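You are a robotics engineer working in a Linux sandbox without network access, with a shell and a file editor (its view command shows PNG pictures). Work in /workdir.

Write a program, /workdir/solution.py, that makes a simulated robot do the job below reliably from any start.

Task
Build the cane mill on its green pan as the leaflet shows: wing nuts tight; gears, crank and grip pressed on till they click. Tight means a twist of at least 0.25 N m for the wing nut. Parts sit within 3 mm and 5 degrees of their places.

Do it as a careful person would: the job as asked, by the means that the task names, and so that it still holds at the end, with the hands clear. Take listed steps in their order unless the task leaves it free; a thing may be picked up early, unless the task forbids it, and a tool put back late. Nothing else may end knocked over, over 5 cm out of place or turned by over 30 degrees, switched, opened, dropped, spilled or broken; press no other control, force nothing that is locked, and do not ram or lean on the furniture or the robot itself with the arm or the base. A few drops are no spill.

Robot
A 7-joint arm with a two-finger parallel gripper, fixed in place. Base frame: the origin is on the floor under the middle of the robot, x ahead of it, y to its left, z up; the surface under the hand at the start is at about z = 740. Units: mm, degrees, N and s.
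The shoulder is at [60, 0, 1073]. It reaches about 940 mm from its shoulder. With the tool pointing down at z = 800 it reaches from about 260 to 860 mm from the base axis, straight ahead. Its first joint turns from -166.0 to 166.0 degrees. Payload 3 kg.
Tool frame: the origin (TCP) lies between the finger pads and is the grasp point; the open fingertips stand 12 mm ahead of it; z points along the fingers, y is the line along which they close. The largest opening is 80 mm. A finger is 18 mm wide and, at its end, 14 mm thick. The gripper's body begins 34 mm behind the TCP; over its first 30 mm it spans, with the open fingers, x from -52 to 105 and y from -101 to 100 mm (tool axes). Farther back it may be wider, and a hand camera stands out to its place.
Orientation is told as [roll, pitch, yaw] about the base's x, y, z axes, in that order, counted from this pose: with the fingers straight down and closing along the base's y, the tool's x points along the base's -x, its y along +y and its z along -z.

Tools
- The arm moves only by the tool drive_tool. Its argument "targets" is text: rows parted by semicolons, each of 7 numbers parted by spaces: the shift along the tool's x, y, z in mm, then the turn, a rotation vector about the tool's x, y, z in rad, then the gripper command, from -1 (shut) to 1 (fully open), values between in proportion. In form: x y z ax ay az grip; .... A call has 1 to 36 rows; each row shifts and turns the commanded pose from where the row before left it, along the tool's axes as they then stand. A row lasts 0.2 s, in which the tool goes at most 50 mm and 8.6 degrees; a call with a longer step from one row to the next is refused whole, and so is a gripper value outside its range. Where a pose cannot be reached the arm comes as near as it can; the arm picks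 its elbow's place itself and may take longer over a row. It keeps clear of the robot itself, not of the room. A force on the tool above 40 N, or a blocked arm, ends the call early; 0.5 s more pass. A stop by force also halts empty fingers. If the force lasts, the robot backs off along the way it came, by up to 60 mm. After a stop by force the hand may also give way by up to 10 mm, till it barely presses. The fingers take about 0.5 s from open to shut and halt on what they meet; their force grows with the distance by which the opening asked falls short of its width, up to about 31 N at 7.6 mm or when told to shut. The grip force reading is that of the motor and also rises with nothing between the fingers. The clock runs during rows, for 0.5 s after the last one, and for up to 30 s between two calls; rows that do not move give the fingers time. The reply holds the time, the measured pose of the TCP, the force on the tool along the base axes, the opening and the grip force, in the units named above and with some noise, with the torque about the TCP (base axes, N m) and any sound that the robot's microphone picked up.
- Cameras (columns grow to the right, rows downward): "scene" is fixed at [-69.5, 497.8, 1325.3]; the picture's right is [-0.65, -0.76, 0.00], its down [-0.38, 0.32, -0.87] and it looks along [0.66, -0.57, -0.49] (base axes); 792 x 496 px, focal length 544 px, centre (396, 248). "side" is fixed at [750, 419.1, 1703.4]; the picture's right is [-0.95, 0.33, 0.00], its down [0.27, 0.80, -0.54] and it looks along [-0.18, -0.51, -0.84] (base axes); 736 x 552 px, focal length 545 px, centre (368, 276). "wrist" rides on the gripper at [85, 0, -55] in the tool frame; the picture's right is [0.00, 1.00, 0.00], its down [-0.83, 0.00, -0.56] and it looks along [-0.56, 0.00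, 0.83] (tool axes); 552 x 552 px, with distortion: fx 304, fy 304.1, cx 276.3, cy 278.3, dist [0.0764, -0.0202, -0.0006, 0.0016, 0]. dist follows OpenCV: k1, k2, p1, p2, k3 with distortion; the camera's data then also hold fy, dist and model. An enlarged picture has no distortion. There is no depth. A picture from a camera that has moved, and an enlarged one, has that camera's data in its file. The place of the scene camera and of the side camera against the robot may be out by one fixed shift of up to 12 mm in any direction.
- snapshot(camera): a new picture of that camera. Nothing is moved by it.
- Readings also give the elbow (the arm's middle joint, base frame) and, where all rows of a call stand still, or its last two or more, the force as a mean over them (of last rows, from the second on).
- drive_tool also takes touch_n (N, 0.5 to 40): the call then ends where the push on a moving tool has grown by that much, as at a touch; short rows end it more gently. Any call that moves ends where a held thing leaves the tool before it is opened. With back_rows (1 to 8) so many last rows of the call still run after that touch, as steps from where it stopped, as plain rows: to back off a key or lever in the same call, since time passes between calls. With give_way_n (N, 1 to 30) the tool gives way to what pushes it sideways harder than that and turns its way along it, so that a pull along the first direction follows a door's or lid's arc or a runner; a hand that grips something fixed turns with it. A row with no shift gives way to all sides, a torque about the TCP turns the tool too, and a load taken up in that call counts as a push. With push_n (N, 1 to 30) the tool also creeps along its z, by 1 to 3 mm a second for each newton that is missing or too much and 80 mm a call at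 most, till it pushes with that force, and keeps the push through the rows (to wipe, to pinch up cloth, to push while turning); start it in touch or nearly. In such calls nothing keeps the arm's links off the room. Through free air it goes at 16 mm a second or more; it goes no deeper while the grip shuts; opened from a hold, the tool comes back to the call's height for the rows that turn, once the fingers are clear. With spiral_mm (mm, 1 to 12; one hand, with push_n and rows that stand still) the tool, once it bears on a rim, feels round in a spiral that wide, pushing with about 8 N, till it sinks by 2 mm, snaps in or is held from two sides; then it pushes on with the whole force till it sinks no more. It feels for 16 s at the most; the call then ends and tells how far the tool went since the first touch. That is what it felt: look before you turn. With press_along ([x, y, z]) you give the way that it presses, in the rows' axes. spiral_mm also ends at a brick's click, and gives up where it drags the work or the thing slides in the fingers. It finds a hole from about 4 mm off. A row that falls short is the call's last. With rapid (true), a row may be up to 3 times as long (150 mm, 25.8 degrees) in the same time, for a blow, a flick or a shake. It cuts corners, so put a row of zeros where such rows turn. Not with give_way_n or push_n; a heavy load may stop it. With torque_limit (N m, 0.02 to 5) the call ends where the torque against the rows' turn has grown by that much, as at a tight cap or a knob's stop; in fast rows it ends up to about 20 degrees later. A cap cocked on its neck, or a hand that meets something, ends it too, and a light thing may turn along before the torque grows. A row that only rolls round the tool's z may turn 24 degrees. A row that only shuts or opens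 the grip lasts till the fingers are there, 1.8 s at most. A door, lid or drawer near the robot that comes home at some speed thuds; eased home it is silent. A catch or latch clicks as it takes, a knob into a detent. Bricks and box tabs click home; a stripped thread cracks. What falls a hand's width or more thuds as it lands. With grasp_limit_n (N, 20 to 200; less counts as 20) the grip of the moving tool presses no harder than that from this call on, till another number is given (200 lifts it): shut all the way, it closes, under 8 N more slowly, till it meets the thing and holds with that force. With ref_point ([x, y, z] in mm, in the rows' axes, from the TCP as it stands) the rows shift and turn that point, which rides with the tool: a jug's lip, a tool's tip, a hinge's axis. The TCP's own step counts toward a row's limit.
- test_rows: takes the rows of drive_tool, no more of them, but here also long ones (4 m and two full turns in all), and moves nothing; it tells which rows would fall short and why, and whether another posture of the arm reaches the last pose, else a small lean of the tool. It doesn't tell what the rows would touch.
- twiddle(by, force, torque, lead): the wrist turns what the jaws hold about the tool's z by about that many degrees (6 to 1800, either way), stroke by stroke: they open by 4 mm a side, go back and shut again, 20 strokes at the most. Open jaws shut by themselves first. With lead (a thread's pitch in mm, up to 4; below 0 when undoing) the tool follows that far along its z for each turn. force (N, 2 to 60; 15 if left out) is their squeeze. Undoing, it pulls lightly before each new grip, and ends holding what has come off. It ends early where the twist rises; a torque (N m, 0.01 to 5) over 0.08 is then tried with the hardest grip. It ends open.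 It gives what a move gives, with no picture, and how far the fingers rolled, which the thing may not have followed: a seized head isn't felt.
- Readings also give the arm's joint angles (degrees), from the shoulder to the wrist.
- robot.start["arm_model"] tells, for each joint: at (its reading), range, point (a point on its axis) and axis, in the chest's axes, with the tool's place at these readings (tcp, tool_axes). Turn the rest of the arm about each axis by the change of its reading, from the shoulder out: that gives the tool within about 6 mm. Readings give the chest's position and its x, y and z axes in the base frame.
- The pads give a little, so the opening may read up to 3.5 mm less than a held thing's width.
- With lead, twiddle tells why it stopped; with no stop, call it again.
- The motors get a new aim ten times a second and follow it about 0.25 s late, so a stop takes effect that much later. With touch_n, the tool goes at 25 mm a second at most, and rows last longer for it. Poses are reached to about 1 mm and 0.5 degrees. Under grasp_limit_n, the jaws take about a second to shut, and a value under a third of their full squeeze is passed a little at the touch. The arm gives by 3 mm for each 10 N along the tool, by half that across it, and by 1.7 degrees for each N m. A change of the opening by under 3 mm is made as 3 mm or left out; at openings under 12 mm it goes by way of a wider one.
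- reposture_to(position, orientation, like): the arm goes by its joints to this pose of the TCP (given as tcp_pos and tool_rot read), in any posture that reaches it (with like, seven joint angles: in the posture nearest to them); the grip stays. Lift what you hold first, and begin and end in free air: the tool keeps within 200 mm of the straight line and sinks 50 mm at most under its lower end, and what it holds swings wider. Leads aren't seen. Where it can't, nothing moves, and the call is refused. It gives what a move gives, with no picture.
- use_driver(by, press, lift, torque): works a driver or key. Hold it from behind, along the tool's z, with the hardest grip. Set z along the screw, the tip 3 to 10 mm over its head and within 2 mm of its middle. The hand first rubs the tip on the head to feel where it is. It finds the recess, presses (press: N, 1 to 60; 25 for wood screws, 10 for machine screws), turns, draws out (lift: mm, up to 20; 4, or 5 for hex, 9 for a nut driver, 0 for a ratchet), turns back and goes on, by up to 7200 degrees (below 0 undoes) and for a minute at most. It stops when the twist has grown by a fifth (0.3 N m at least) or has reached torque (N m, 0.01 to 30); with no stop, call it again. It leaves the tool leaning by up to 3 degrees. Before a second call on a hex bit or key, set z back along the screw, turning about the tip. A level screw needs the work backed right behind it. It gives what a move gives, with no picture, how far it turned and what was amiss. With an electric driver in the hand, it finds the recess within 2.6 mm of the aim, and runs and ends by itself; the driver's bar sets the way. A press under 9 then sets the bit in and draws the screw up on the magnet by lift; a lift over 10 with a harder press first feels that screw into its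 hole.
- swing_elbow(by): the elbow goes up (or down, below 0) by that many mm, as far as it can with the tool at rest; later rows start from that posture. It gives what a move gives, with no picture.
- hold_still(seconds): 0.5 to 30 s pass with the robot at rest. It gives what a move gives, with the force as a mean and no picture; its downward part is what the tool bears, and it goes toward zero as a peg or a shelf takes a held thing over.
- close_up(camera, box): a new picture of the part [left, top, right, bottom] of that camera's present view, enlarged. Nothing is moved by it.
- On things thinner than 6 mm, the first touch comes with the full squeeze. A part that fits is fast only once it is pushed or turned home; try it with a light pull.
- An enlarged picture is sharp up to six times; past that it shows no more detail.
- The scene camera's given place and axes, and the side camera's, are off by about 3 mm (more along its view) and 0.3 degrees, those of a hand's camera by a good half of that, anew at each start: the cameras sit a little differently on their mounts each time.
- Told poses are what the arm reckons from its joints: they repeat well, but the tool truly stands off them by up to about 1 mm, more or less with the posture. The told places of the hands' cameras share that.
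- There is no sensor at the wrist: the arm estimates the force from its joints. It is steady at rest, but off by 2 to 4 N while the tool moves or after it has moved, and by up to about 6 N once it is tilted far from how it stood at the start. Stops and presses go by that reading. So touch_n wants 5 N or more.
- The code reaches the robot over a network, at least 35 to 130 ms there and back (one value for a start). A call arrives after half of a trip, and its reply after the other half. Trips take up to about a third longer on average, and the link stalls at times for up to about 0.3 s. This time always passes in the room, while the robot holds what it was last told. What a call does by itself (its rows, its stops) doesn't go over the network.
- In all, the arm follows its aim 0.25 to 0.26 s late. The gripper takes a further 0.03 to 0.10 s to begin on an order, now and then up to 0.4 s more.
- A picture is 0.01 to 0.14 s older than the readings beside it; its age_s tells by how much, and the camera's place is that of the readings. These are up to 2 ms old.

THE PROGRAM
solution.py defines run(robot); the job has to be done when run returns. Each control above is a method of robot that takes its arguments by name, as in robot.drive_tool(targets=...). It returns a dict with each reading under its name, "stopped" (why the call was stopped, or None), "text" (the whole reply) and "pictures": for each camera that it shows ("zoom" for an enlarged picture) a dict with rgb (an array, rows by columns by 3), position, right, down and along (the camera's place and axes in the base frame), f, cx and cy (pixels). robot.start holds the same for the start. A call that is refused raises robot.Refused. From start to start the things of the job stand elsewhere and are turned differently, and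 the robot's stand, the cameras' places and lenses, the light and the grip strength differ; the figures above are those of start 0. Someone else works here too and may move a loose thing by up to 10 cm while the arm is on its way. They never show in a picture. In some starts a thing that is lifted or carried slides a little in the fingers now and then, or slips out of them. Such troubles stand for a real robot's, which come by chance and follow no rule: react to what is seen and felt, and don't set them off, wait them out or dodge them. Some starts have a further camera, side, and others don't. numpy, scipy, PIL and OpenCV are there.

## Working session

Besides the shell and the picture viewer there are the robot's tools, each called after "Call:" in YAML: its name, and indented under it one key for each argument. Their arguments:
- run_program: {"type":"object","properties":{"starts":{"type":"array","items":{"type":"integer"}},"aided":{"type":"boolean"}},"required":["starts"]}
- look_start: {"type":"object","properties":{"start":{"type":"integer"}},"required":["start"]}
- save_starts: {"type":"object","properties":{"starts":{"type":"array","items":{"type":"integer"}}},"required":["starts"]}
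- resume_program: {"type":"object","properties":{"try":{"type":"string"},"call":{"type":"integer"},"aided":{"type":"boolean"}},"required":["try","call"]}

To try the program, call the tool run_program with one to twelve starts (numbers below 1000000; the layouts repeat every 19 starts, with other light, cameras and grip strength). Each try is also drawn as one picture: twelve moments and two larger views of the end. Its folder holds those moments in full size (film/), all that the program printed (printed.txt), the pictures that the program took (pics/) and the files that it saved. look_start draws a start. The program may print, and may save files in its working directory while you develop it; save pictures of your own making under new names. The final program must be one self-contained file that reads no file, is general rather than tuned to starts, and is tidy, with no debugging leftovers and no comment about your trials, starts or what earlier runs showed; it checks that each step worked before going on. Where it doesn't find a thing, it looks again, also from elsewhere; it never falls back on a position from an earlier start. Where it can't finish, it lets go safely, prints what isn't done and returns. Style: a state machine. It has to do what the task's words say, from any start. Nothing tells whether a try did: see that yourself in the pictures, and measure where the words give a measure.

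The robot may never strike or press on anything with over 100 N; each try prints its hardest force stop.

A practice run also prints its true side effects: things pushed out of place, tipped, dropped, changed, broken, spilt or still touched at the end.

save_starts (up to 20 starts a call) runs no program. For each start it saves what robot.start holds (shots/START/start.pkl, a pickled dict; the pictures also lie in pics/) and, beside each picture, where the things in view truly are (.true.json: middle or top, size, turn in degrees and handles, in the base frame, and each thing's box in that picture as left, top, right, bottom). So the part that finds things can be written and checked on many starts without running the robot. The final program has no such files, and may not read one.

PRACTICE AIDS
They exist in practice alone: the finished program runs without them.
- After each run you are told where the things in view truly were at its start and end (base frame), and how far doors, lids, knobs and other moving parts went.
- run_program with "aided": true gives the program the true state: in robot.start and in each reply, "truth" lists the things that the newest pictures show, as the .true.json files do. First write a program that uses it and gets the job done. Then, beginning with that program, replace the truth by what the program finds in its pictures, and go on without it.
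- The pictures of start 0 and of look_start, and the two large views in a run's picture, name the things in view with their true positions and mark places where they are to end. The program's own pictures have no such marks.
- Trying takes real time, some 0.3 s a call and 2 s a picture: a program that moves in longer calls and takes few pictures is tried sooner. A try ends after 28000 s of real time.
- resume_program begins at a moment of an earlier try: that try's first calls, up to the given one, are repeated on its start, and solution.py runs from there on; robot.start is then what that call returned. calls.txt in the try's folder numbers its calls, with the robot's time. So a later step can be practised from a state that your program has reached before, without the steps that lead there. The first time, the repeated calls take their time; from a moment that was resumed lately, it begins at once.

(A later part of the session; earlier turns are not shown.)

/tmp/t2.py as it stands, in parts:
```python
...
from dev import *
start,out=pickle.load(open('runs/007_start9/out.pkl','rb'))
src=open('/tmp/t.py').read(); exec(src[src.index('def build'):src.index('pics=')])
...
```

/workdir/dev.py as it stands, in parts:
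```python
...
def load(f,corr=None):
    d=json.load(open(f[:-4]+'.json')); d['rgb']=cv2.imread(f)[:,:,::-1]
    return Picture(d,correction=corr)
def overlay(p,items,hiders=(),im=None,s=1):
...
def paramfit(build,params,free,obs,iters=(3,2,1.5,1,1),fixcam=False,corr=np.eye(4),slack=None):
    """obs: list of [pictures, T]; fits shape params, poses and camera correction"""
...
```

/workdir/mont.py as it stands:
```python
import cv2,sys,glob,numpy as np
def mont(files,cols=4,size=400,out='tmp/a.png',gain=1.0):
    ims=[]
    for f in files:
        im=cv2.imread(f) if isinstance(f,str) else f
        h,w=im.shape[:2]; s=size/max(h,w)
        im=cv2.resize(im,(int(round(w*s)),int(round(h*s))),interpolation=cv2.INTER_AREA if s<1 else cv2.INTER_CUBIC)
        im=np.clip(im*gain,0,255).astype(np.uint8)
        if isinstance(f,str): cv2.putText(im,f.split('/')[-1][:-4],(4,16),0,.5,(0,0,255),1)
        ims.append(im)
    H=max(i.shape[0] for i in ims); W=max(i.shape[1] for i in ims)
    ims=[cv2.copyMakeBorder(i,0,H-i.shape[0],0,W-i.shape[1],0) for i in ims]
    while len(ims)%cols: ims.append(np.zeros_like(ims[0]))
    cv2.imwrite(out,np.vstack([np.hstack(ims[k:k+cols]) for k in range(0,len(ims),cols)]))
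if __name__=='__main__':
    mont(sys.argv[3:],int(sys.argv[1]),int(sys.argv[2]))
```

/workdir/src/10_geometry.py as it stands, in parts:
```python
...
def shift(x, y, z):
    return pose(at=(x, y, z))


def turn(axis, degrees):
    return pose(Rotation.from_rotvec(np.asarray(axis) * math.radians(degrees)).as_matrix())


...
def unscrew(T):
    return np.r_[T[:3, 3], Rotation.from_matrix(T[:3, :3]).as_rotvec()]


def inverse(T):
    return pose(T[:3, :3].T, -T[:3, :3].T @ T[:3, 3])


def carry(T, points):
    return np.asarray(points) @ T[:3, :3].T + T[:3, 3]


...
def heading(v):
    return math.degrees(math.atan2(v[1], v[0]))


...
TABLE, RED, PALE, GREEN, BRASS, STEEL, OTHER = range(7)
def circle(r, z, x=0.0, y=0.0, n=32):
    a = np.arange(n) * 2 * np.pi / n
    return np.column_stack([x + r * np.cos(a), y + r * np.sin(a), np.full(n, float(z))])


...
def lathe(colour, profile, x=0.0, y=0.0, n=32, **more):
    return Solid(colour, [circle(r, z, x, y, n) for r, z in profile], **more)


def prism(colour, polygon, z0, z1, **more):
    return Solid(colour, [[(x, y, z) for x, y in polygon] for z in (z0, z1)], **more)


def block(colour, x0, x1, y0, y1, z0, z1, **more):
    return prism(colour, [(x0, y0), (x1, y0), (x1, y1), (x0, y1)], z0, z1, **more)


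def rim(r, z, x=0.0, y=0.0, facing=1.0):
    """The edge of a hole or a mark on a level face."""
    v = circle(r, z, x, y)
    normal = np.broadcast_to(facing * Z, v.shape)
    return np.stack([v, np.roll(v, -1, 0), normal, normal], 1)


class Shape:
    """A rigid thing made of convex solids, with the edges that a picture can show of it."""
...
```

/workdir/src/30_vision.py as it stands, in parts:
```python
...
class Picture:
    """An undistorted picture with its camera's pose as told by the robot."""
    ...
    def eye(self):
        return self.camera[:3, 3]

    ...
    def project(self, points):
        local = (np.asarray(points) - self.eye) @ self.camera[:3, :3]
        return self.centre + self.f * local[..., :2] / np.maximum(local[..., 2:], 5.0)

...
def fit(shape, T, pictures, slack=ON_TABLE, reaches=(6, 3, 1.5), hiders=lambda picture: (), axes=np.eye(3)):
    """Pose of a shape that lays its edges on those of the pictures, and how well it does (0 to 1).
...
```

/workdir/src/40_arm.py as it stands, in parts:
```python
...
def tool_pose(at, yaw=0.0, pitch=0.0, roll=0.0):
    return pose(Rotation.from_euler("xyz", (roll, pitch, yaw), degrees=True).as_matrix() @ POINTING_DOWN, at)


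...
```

View /workdir/tmp/a.png

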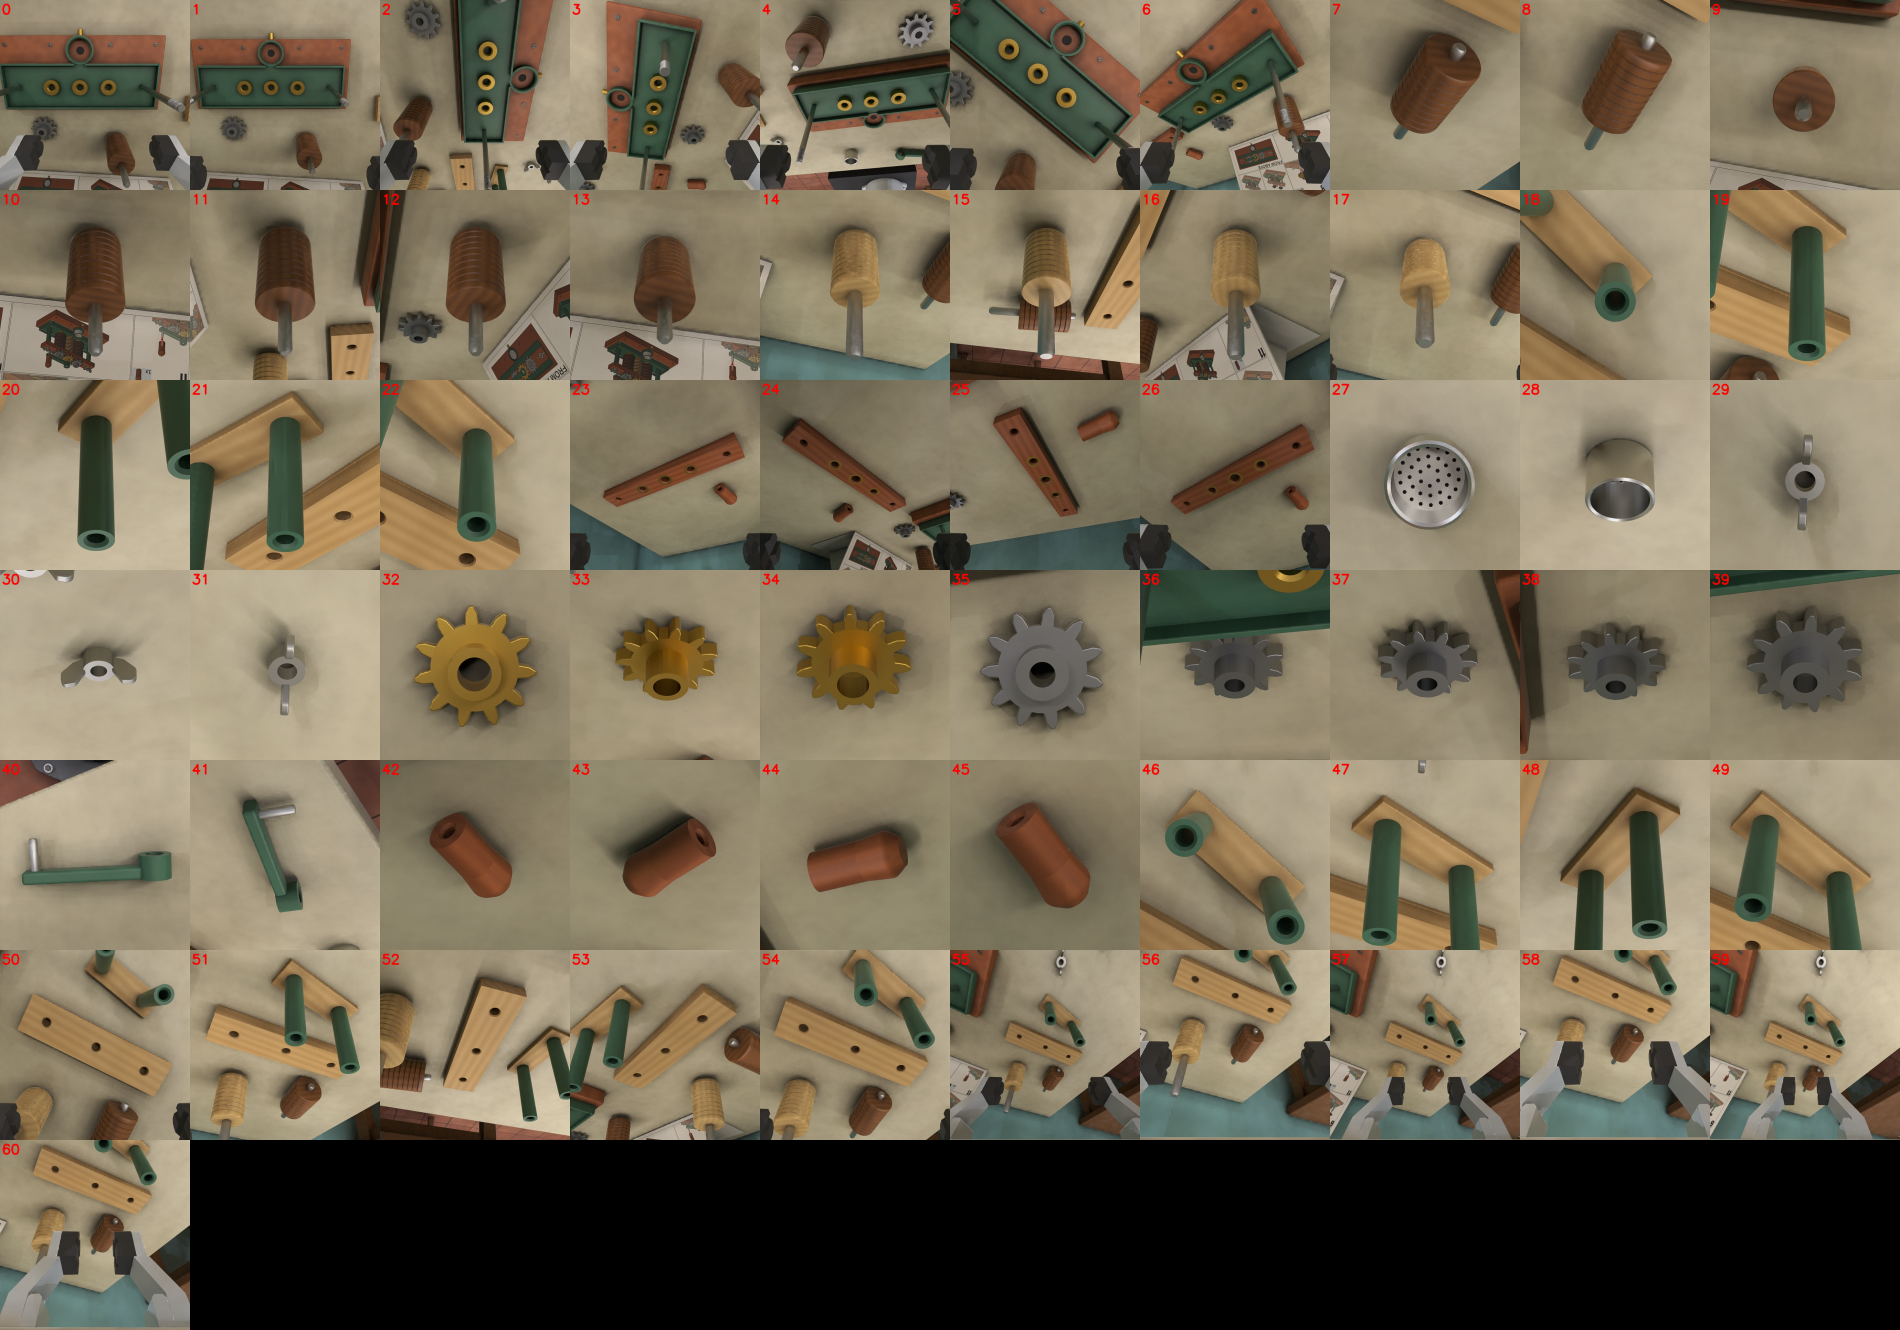

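```bash
cd /workdir; python3 - <<'E'
from dev import *
start,out=pickle.load(open('runs/007_start9/out.pkl','rb'))
ims=[z['rgb'][:,:,::-1].copy() for tag,z,r,info in out]
for i,im in enumerate(ims): cv2.putText(im,str(i),(5,40),0,1.3,(0,0,255),3)
mont([ims[i] for i in (7,11,15,23,29,30,32,35,33,40,41,44)],4,480,gain=1.25)
E
cat /tmp/t2.py
```

```text
import sys; sys.path.insert(0,'/workdir')
from dev import *
start,out=pickle.load(open('runs/007_start9/out.pkl','rb'))
src=open('/tmp/t.py').read(); exec(src[src.index('def build'):src.index('pics=')])
pics=[Picture(p) for tag,p,r,i in out if tag=='base']
corr,T=pickle.load(open('tmp/corr9.pkl','rb'))
for fixed in ([],['bp','sx','s1','s2']):
    P2,obs,corr=paramfit(build,P,[k for k in P if k not in ['dr','wz']+fixed],[(pics,T)],corr=corr,iters=(3,2,2,1.5,1,1,1),slack=(1e3,1e3,1e3,1e3,1e3,1e3))
    print({k:round(float(v),2) for k,v in P2.items()}); print(unscrew(obs[0][1])*np.repeat([1,57.3],3),unscrew(corr)*np.repeat([1,57.3],3))
    S=build(**P2)
    for p in pics:
        T1,sc=fit(S,obs[0][1],[p],(1e3,1e3,1e3,.01,.01,1e3),(2,1,1)); print(T1[:3,3]-obs[0][1][:3,3],round(heading(T1[:,0])-heading(obs[0][1][:,0]),2),round(sc,2))
pickle.dump((corr,obs[0][1]),open('tmp/corr9.pkl','wb'))
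```

View /workdir/tmp/a.png

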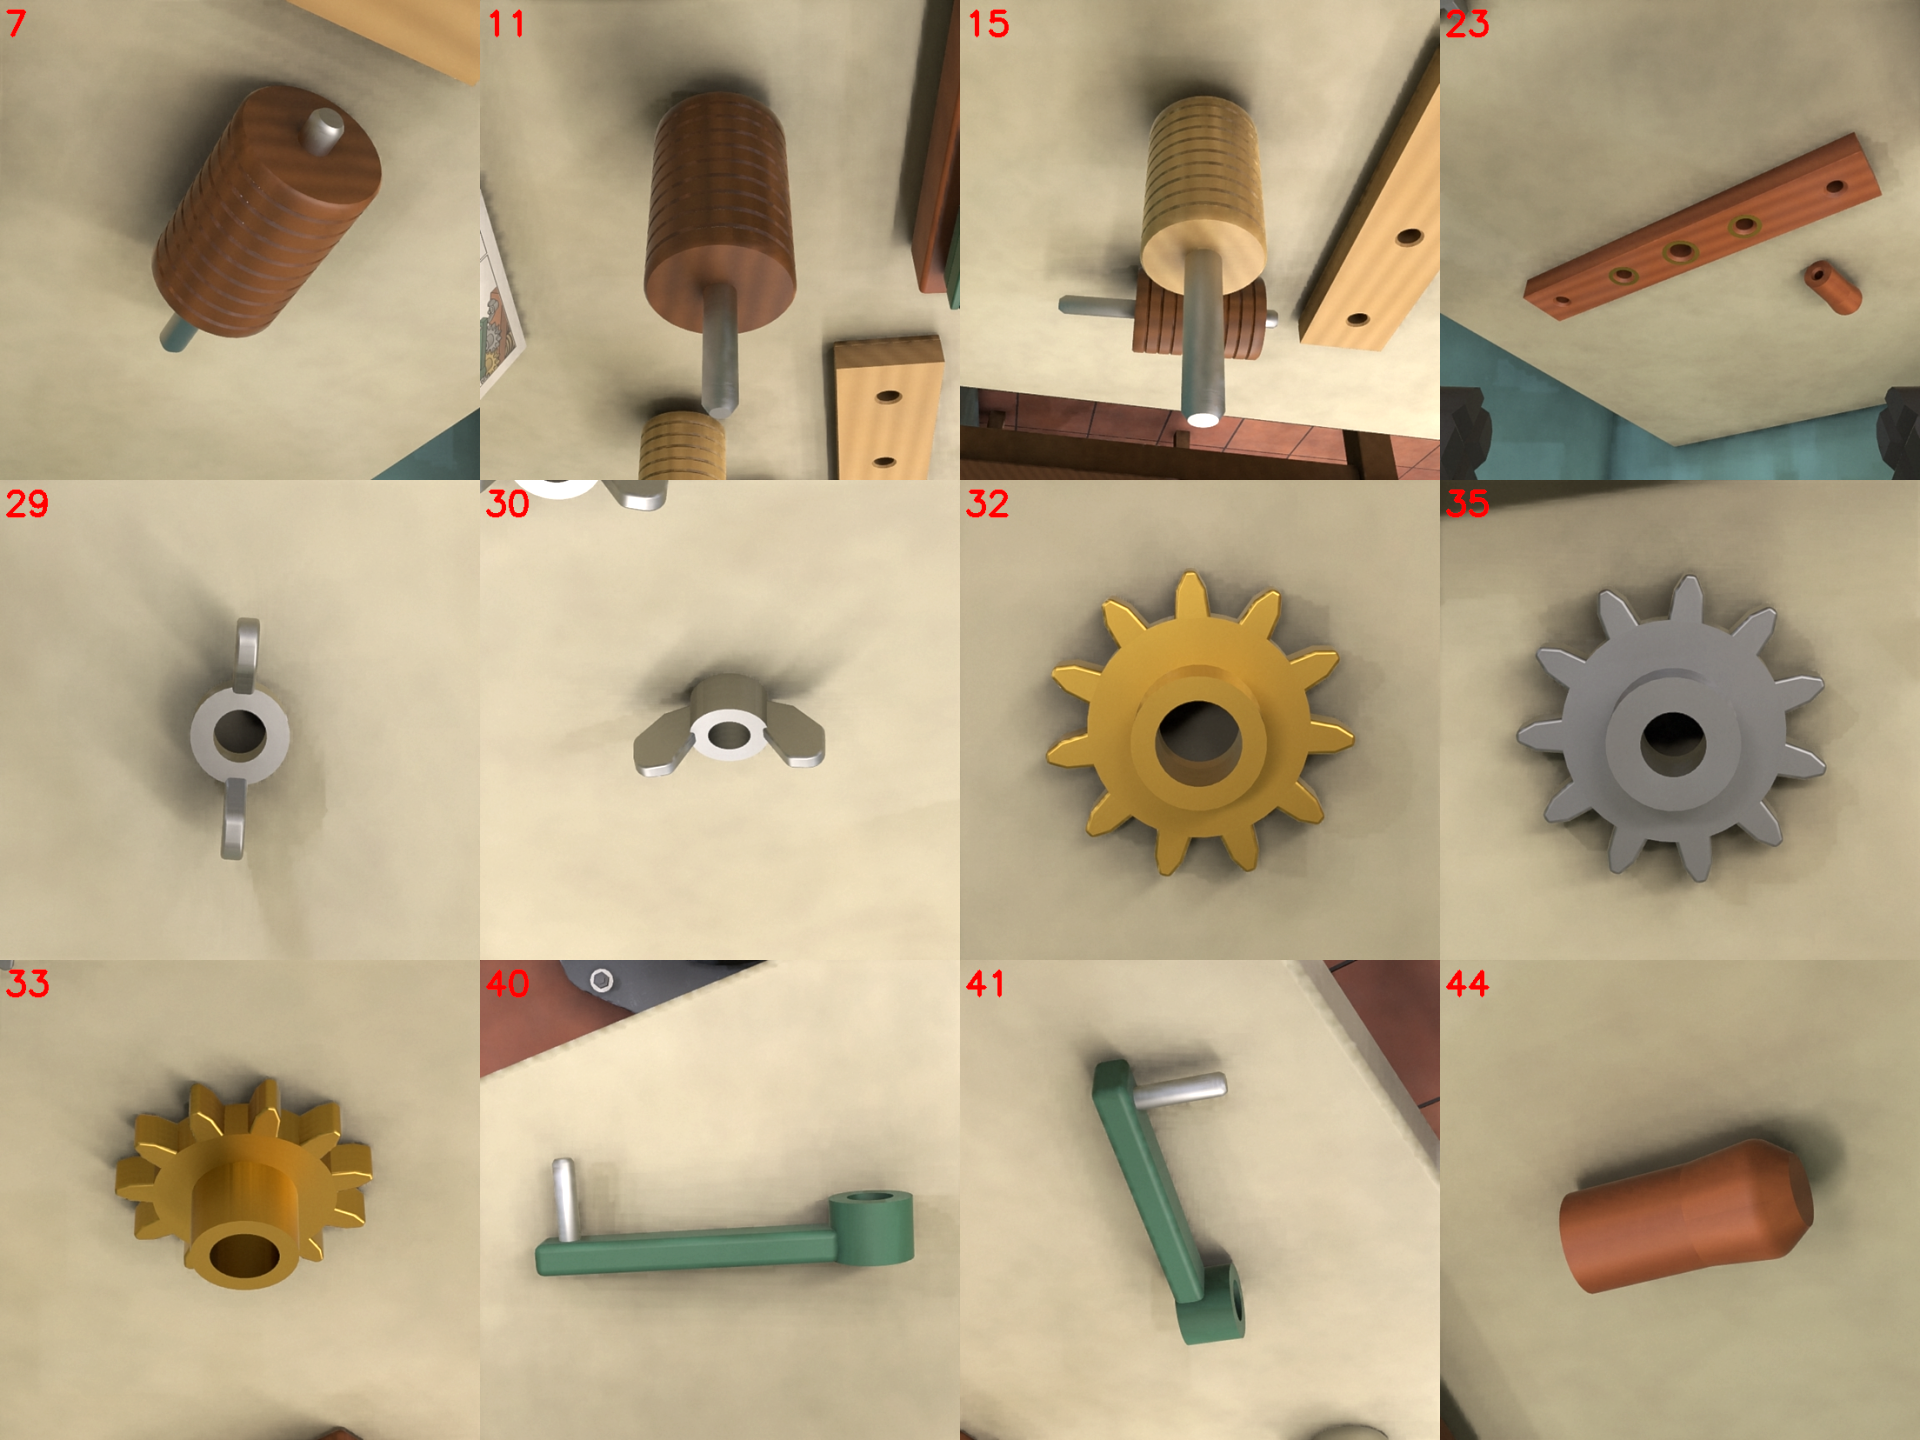

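```bash
cd /workdir; cat > /tmp/pf.py <<'E'
import sys; sys.path.insert(0,'/workdir')
from dev import *
start,out=pickle.load(open('runs/007_start9/out.pkl','rb'))
corr,TB=pickle.load(open('tmp/corr9.pkl','rb'))
print('corr',unscrew(corr)*np.repeat([1,57.3],3),TB[:3,3])
pics=[Picture(p,correction=corr) for tag,p,r,i in out]
def roller(r=6,R=27,z0=14,z1=90,L=140,tb=3,tt=3,rb=4,rt=4):
    return Shape([lathe(STEEL,[(rb,0),(r,tb),(r,L-tt),(rt,L)]),lathe(RED,[(R,z0),(R,z1)])])
def sleeve(R=11,L=96,ri=7):
    return Shape([lathe(GREEN,[(R,0),(R,L)])],[rim(ri,L)],1.5)
def bridge(a=150,b=23,h=20,r0=9.5,r1=7.5,r2=6.5,o0=13,o1=11):
    return Shape([block(RED,-a,a,-b,b,0,h)],[rim(r0,h),rim(o0,h)]+[rim(r,h,s*x) for s in(-1,1) for r,x in((r1,56),(o1,56),(r2,125))])
def strainer(R0=20,R=21,h=32,ri=18):
    return Shape([lathe(STEEL,[(R0,0),(R,h)])],[rim(ri,h)])
def nut(R=10,h=12,ri=5.2,w=2,x0=8,z0=2,x1=19,z1=6,x2=24,z2=16,x3=22,z3=22.5,x4=17,z4=23,z5=12.5):
    poly=[(x0,z0),(x1,z1),(x2,z2),(x3,z3),(x4,z4),(x0,z5)]
    return Shape([lathe(STEEL,[(R,0),(R,h)])]+[prism(STEEL,poly,-w,w,place=turn(Z,a)@turn(X,90)) for a in(0,180)],[rim(ri,h)],1.0)
def gear(R=22.5,d=10,rh=13,h=28,ri=8,w0=3,r1=26,w1=3,r2=31.5,w2=1.2):
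    poly=[(21,-w0),(r1,-w1),(r2,-w2),(r2,w2),(r1,w1),(21,w0)]
    return Shape([lathe(BRASS,[(R,0),(R,d)],n=44),lathe(BRASS,[(rh,d-1),(rh,h)])]+[prism(BRASS,poly,0,d,place=turn(Z,360/11*k)) for k in range(11)],[rim(ri,h)],1.5)
def crank(R=15,h=22,ri=8,x1=122,w=9,z0=2,z1=12,px=112,pr=4,ph=42):
    return Shape([lathe(GREEN,[(R,0),(R,h)]),block(GREEN,10,x1,-w,w,z0,z1),lathe(STEEL,[(pr,z1-1),(pr,ph)],px)],[rim(ri,h),rim(ri,0,facing=-1)],1.5)
def grip(r0=13,z1=30,r1=13,z2=48,r2=15,L=58,r3=9,ri=4.5):
    return Shape([lathe(RED,[(r0,0),(r1,z1)]),lathe(RED,[(r1,z1-.01),(r2,z2),(r3,L)])],[rim(ri,0,facing=-1)],1.5)
def board(a=60,b=20,h=8): return Shape([block(PALE,-a,a,-b,b,0,h)])
def rack(a=120,b=30,h=19,r=7,x=80): return Shape([block(PALE,-a,a,-b,b,0,h)],[rim(r,h,k*x) for k in(-1,0,1)])
import inspect
def P(f,**k): return {**{n:p.default for n,p in inspect.signature(f).parameters.items()},**k}
ims=[]
def go(f,groups,free=None,slack=(3,3,1,1,1,1e3),**k):
    par=P(f,**k); S=f(**par); obs=[]
    for idx,Ts in groups:
        ps=[pics[i] for i in idx]
        T,sc=max((fit(S,T,ps,(1e3,1e3,1,3,3,1e3),(5,3,2)) for T in Ts),key=lambda a:a[1]); obs.append([ps,T])
    par,obs,_=paramfit(f,par,free or list(par),obs,iters=(3,2,2,1.5,1,1,1),fixcam=True,corr=corr,slack=slack)
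    S=f(**par); print(f.__name__,{k:round(float(v),1) for k,v in par.items()})
    for ps,T in obs:
        print('  ',T[:3,3],T[:3,2],round(heading(T[:,0]),1),[round(fit(S,T,[p],(.01,)*6,(1.5,))[1],2) for p in ps])
        ims.extend(overlay(p,[(S,T)]) for p in ps[:3])
def up(i,yaws=(0,),z=740): c=out[i][3]['centre']; return [shift(c[0],c[1],z)@turn(Z,y) for y in yaws]
def lying(i,mid,first=np.eye(4)): c=out[i][3]['centre']; return [shift(*c)@turn(Z,y)@first@shift(*(-np.array(mid))) for y in range(0,360,10)]
if __name__=='__main__':
  go(roller,[([10,11,12,13,9],up(9)),([7,8],lying(7,(0,0,70),turn(Y,90)))],['r','R','z0','z1','tb','tt','rb','rt'])
  go(roller,[([14,15,16,17],up(14))],['r','R','z0','z1','tt','rt'],r=8,L=165,rt=6,rb=6)
  go(sleeve,[([19,20,21,22,18],up(18,z=748))])
  go(bridge,[([23,24,25,26],up(23,[-88]))])
  go(strainer,[([27,28],up(27))])
  go(nut,[([29,30,31],up(29,[-140]))])
  go(gear,[([32,33,34],up(32,range(0,33,4)))])
  go(gear,[([35,37,38,39],up(35,range(0,33,4)))],h=25,ri=6)
  go(crank,[([40,41],lying(40,(53,0,21),turn(X,90))+lying(40,(53,0,21),turn(X,-90)))])
  go(grip,[([42,43,44,45],lying(42,(0,0,29),turn(Y,88)))])
  go(board,[([46,47,48,49],up(46,[-98]))])
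  go(rack,[([50,51,52,53,54],up(50,[-87]))])
  mont(ims,8,240)
E
python3 /tmp/pf.py 2>&1 | grep -v topology
```

```text
corr [-0.56 -0.62  1.63 -0.11 -0.08  0.01] [580.5   -0.47 741.36]
roller {'r': 6.0, 'R': 27.0, 'z0': 13.0, 'z1': 91.0, 'L': 140.0, 'tb': 2.4, 'tt': 3.7, 'rb': 4.4, 'rt': 3.5}
   [725.93  80.68 740.9 ] [-0. -0.  1.] -0.1 [0.72, 0.77, 0.77, 0.65, 0.84]
   [685.95 452.6  768.51] [ 0.99  0.11 -0.  ] -104.4 [0.83, 0.74]
roller {'r': 8.0, 'R': 27.2, 'z0': 13.3, 'z1': 90.9, 'L': 165.0, 'tb': 3.0, 'tt': 4.0, 'rb': 6.0, 'rt': 5.6}
   [764.85 328.43 740.61] [ 0. -0.  1.] 1.6 [0.75, 0.81, 0.81, 0.82]
sleeve {'R': 11.0, 'L': 95.8, 'ri': 7.5}
   [535.16 394.26 748.78] [-0. -0.  1.] -7.5 [0.93, 0.93, 0.87, 0.91, 0.43]
bridge {'a': 149.9, 'b': 22.9, 'h': 19.5, 'r0': 10.5, 'r1': 8.6, 'r2': 7.3, 'o0': 14.5, 'o1': 12.5}
   [ 640.95 -384.2   741.23] [-0. -0.  1.] -87.9 [0.82, 0.79, 0.79, 0.8]
strainer {'R0': 20.5, 'R': 21.1, 'h': 31.2, 'ri': 18.0}
   [325.25  90.7  741.85] [ 0.02 -0.01  1.  ] 1.4 [0.84, 0.78]
nut {'R': 9.9, 'h': 12.4, 'ri': 5.3, 'w': 1.9, 'x0': 9.0, 'z0': 2.6, 'x1': 17.4, 'z1': 5.8, 'x2': 24.3, 'z2': 14.9, 'x3': 21.8, 'z3': 22.5, 'x4': 15.3, 'z4': 22.3, 'z5': 13.2}
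   [356.03 342.38 740.88] [-0.01 -0.01  1.  ] -140.8 [0.78, 0.7, 0.81]
gear {'R': 22.6, 'd': 9.9, 'rh': 13.0, 'h': 28.4, 'ri': 8.3, 'w0': 3.3, 'r1': 27.5, 'w1': 2.7, 'r2': 31.4, 'w2': 1.0}
   [ 423.85 -274.4   741.21] [ 0. -0.  1.] 19.7 [0.75, 0.84, 0.83]
gear {'R': 22.6, 'd': 10.0, 'rh': 13.0, 'h': 25.2, 'ri': 6.3, 'w0': 3.4, 'r1': 27.8, 'w1': 2.8, 'r2': 31.6, 'w2': 1.0}
   [694.14 -98.18 740.72] [ 0. -0.  1.] 34.9 [0.78, 0.83, 0.79, 0.74]
crank {'R': 15.0, 'h': 22.3, 'ri': 8.3, 'x1': 121.1, 'w': 9.1, 'z0': 0.7, 'z1': 10.9, 'px': 112.1, 'pr': 3.5, 'ph': 40.8}
   [321.87 -70.85 752.1 ] [-0.95  0.32  0.01] -108.9 [0.67, 0.59]
grip {'r0': 13.0, 'z1': 30.9, 'r1': 12.9, 'z2': 49.3, 'r2': 14.8, 'L': 58.1, 'r3': 9.0, 'ri': 6.1}
   [ 730.9  -303.6   753.71] [0.98 0.19 0.04] 3.0 [0.56, 0.73, 0.8, 0.87]
board {'a': 59.8, 'b': 19.7, 'h': 7.3}
   [529.49 354.42 741.48] [-0.01 -0.    1.  ] -98.2 [0.69, 0.83, 0.76, 0.79]
rack {'a': 120.0, 'b': 30.0, 'h': 18.4, 'r': 6.6, 'x': 83.3}
   [633.66 366.86 741.57] [ 0. -0.  1.] -86.6 [0.69, 0.65, 0.84, 0.6, 0.69]
```

View /workdir/tmp/a.png

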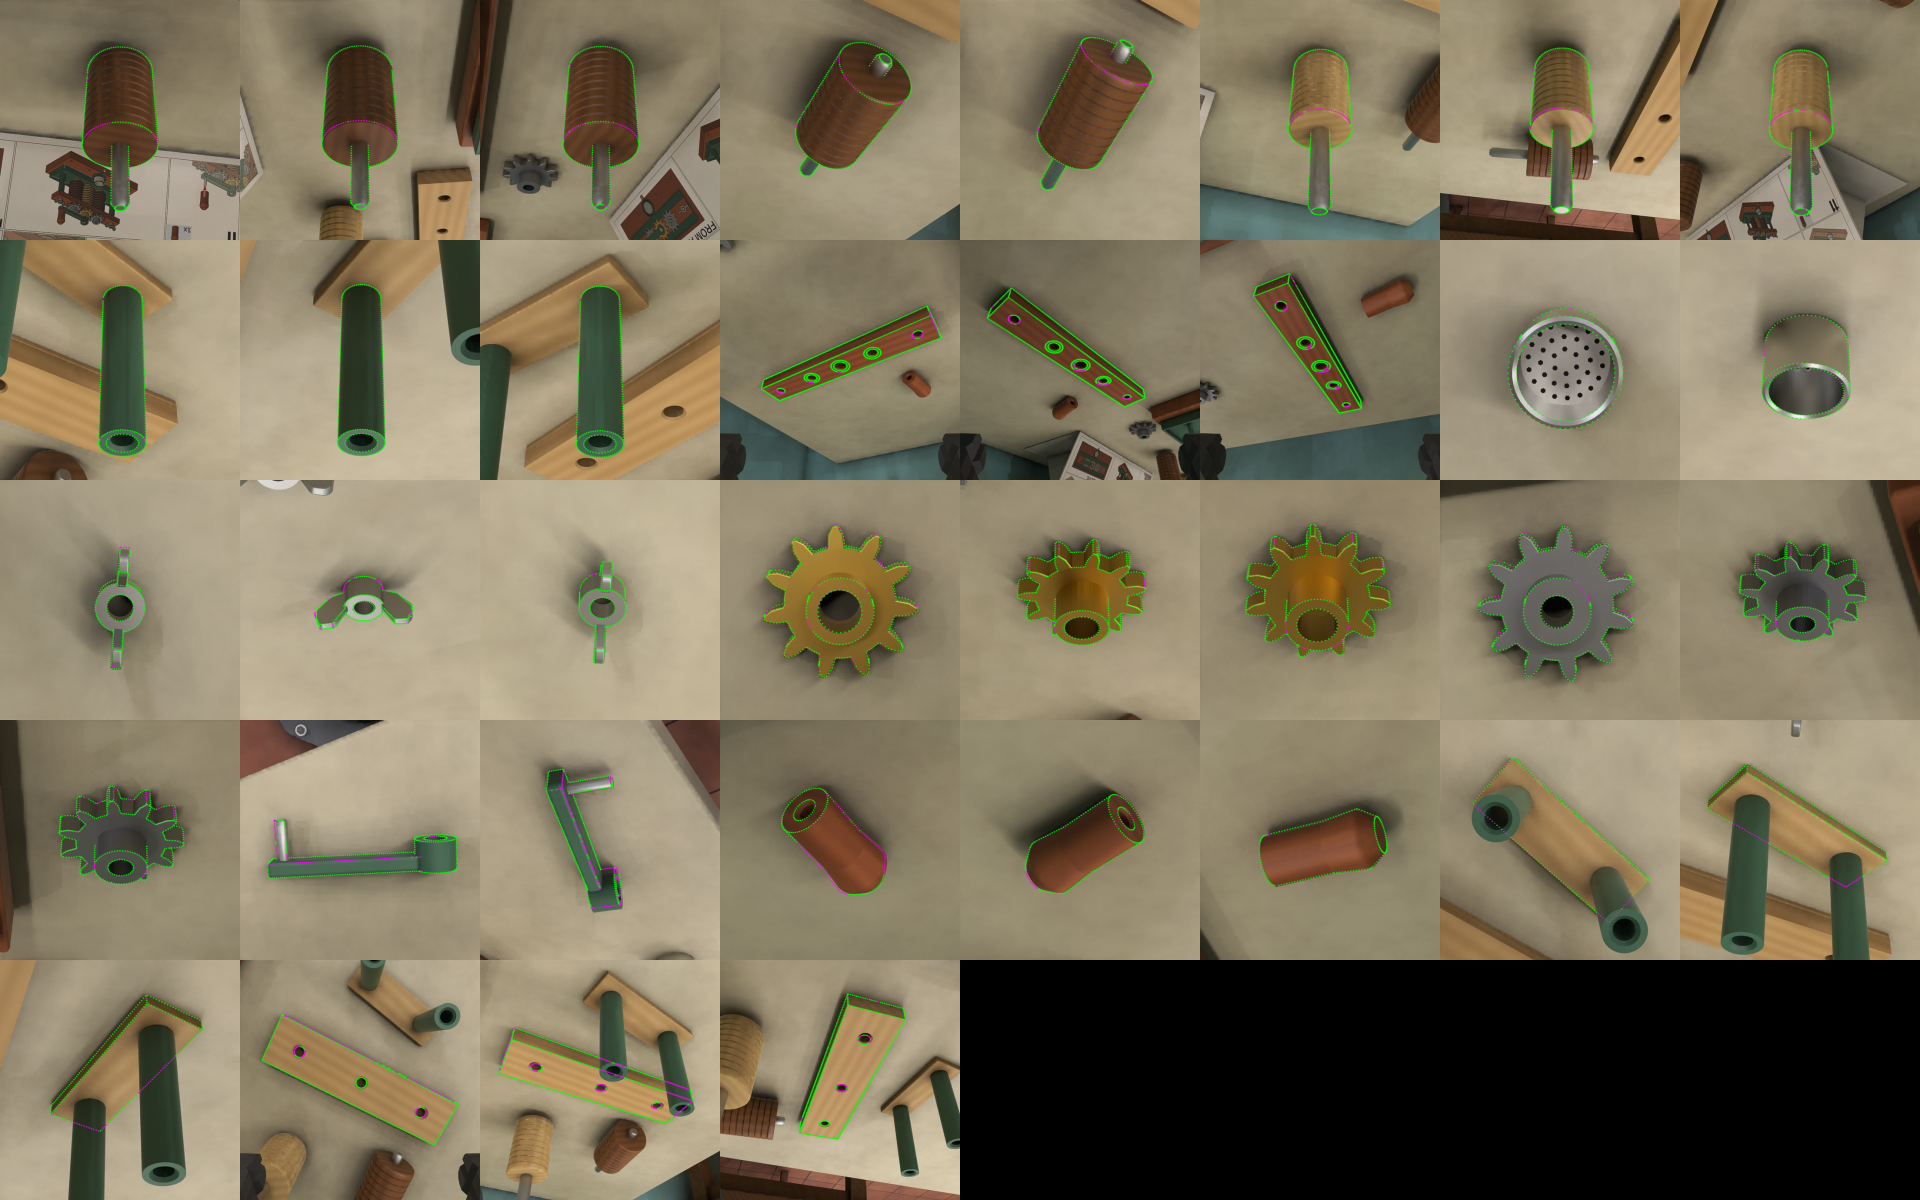

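```bash
cd /workdir; python3 - <<'E'
from dev import *
d=pickle.load(open('runs/006_start0/out.pkl','rb'))
print(type(d),len(d))
out=d[1] if isinstance(d,tuple) else d
for i,o in enumerate(out):
    print(i,[ (x if isinstance(x,str) else (list(x.keys())[:4] if isinstance(x,dict) else type(x))) for x in o])
E
ls runs/006_start0 runs/006_start0/pics | head -60
```

```text
<class 'list'> 16
0 ['side', ['position', 'right', 'down', 'along'], ['stopped', 'text', 'clock', 'tcp_pos']]
1 ['sidez', ['position', 'right', 'down', 'along'], ['stopped', 'text', 'clock', 'tcp_pos']]
2 ['front', ['position', 'right', 'down', 'along'], ['stopped', 'text', 'clock', 'tcp_pos']]
3 ['frontz', ['position', 'right', 'down', 'along'], ['stopped', 'text', 'clock', 'tcp_pos']]
4 ['obl', ['position', 'right', 'down', 'along'], ['stopped', 'text', 'clock', 'tcp_pos']]
5 ['oblz', ['position', 'right', 'down', 'along'], ['stopped', 'text', 'clock', 'tcp_pos']]
6 ['base', ['position', 'right', 'down', 'along'], ['stopped', 'text', 'clock', 'tcp_pos']]
7 ['basez', ['position', 'right', 'down', 'along'], ['stopped', 'text', 'clock', 'tcp_pos']]
8 ['base', ['position', 'right', 'down', 'along'], ['stopped', 'text', 'clock', 'tcp_pos']]
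9 ['basez', ['position', 'right', 'down', 'along'], ['stopped', 'text', 'clock', 'tcp_pos']]
10 ['base', ['position', 'right', 'down', 'along'], ['stopped', 'text', 'clock', 'tcp_pos']]
11 ['basez', ['position', 'right', 'down', 'along'], ['stopped', 'text', 'clock', 'tcp_pos']]
12 ['base', ['position', 'right', 'down', 'along'], ['stopped', 'text', 'clock', 'tcp_pos']]
13 ['basez', ['position', 'right', 'down', 'along'], ['stopped', 'text', 'clock', 'tcp_pos']]
14 ['base', ['position', 'right', 'down', 'along'], ['stopped', 'text', 'clock', 'tcp_pos']]
15 ['basez', ['position', 'right', 'down', 'along'], ['stopped', 'text', 'clock', 'tcp_pos']]
runs/006_start0:
calls.txt
film
film.png
out.pkl
pics
printed.txt
solution.py

runs/006_start0/pics:
000_scene.json
000_scene.png
000_side.json
000_side.png
000_wrist.json
000_wrist.png
003_zoom.json
003_zoom.png
004_zoom.json
004_zoom.png
008_zoom.json
008_zoom.png
009_zoom.json
009_zoom.png
013_zoom.json
013_zoom.png
014_zoom.json
014_zoom.png
019_zoom.json
019_zoom.png
020_zoom.json
020_zoom.png
023_zoom.json
023_zoom.png
024_zoom.json
024_zoom.png
028_zoom.json
028_zoom.png
029_zoom.json
029_zoom.png
033_zoom.json
033_zoom.png
034_zoom.json
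034_zoom.png
038_zoom.json
038_zoom.png
039_zoom.json
039_zoom.png
```

```bash
cd /workdir; cat > /tmp/h.py <<'E'
import sys; sys.path.insert(0,'/workdir')
from dev import *
out=pickle.load(open('runs/006_start0/out.pkl','rb'))
ims=[]
for i in (0,2,4,1,3,5):
    tag,z,r=out[i][:3]; T=tool_pose(r['tcp_pos'],*r['tool_rot'][::-1]); p=Picture(z)
    im=cv2.resize(p.rgb[:,:,::-1].copy(),None,fx=1,fy=1)
    im=np.clip(im*1.3,0,255).astype(np.uint8)
    e=carry(inverse(T),p.eye); print(tag,e,r['joint angles'],p.size)
    ax=0 if tag.startswith('side') else 1
    if not tag.startswith('obl'):
      for a in range(-120,121,20):
        for zz in range(-200,21,20):
            q=np.zeros(3); q[ax]=a; q[2]=zz; u=p.project(carry(T,q))
            cv2.circle(im,(int(u[0]),int(u[1])),2 if a%100 or zz%100 else 4,(0,0,255),-1)
    ims.append(im)
mont(ims,3,640)
E
python3 /tmp/h.py
```

```text
side [  1.48 521.43  -1.47] [42.9, -43.7, -14.7, 152.6, 14.0, 78.0, -20.4] [792 496]
front [521.46   0.23   1.41] [22.3, -42.0, 2.4, 151.9, 24.6, 82.4, 58.5] [792 496]
obl [-335.32  399.79    0.34] [52.9, -46.4, -23.3, 153.1, 8.2, 76.5, -54.6] [792 496]
sidez [  1.48 521.43  -1.47] [42.9, -43.7, -14.7, 152.6, 14.0, 78.0, -20.4] [792 496]
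frontz [521.46   0.23   1.41] [22.3, -42.0, 2.4, 151.9, 24.6, 82.4, 58.5] [792 496]
oblz [-335.32  399.79    0.34] [52.9, -46.4, -23.3, 153.1, 8.2, 76.5, -54.6] [792 496]
```

View /workdir/tmp/a.png

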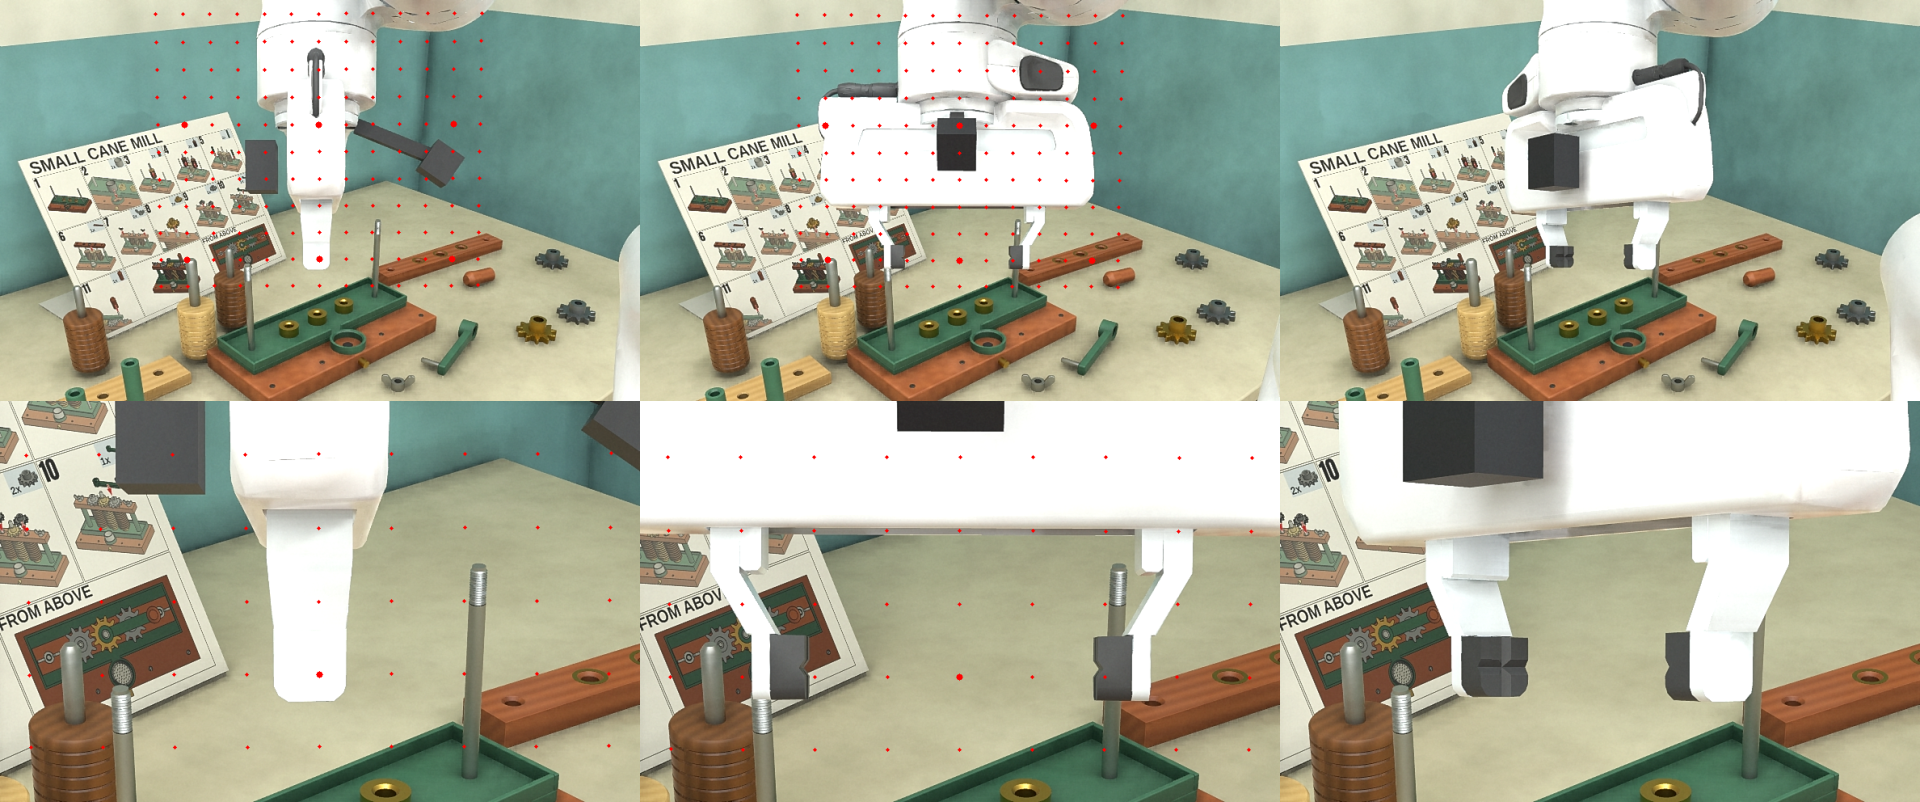

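```bash
cd /workdir; python3 - <<'E'
from dev import *
import os
for n in range(19):
    if n==5: continue
    ts={}
    for f in glob.glob(f'shots/{n}/pics/*.true.json'):
        d=json.load(open(f)); d=d if isinstance(d,list) else d.get('things',d)
        for t in d: ts[(t['name'],tuple(t['centre']))]=t
    print(n,len(ts),[ {k:v for k,v in t.items() if k!='box'} for t in ts.values() if t['name'] not in ('side roller','drive roller','spacer sleeve','mill bridge','juice strainer','wing nut','brass gear','steel gear','mill crank','crank grip','peg board','roller rack')])
mont([f'shots/{n}/pics/000_scene.png' for n in range(19) if n!=5],4,490)
E
```

```text
0 15 []
1 14 []
2 14 []
3 14 []
4 14 []
6 15 []
7 15 []
8 16 []
9 16 []
10 14 []
11 14 []
12 14 []
13 14 []
14 14 []
15 14 []
16 14 []
17 14 []
18 15 []
```

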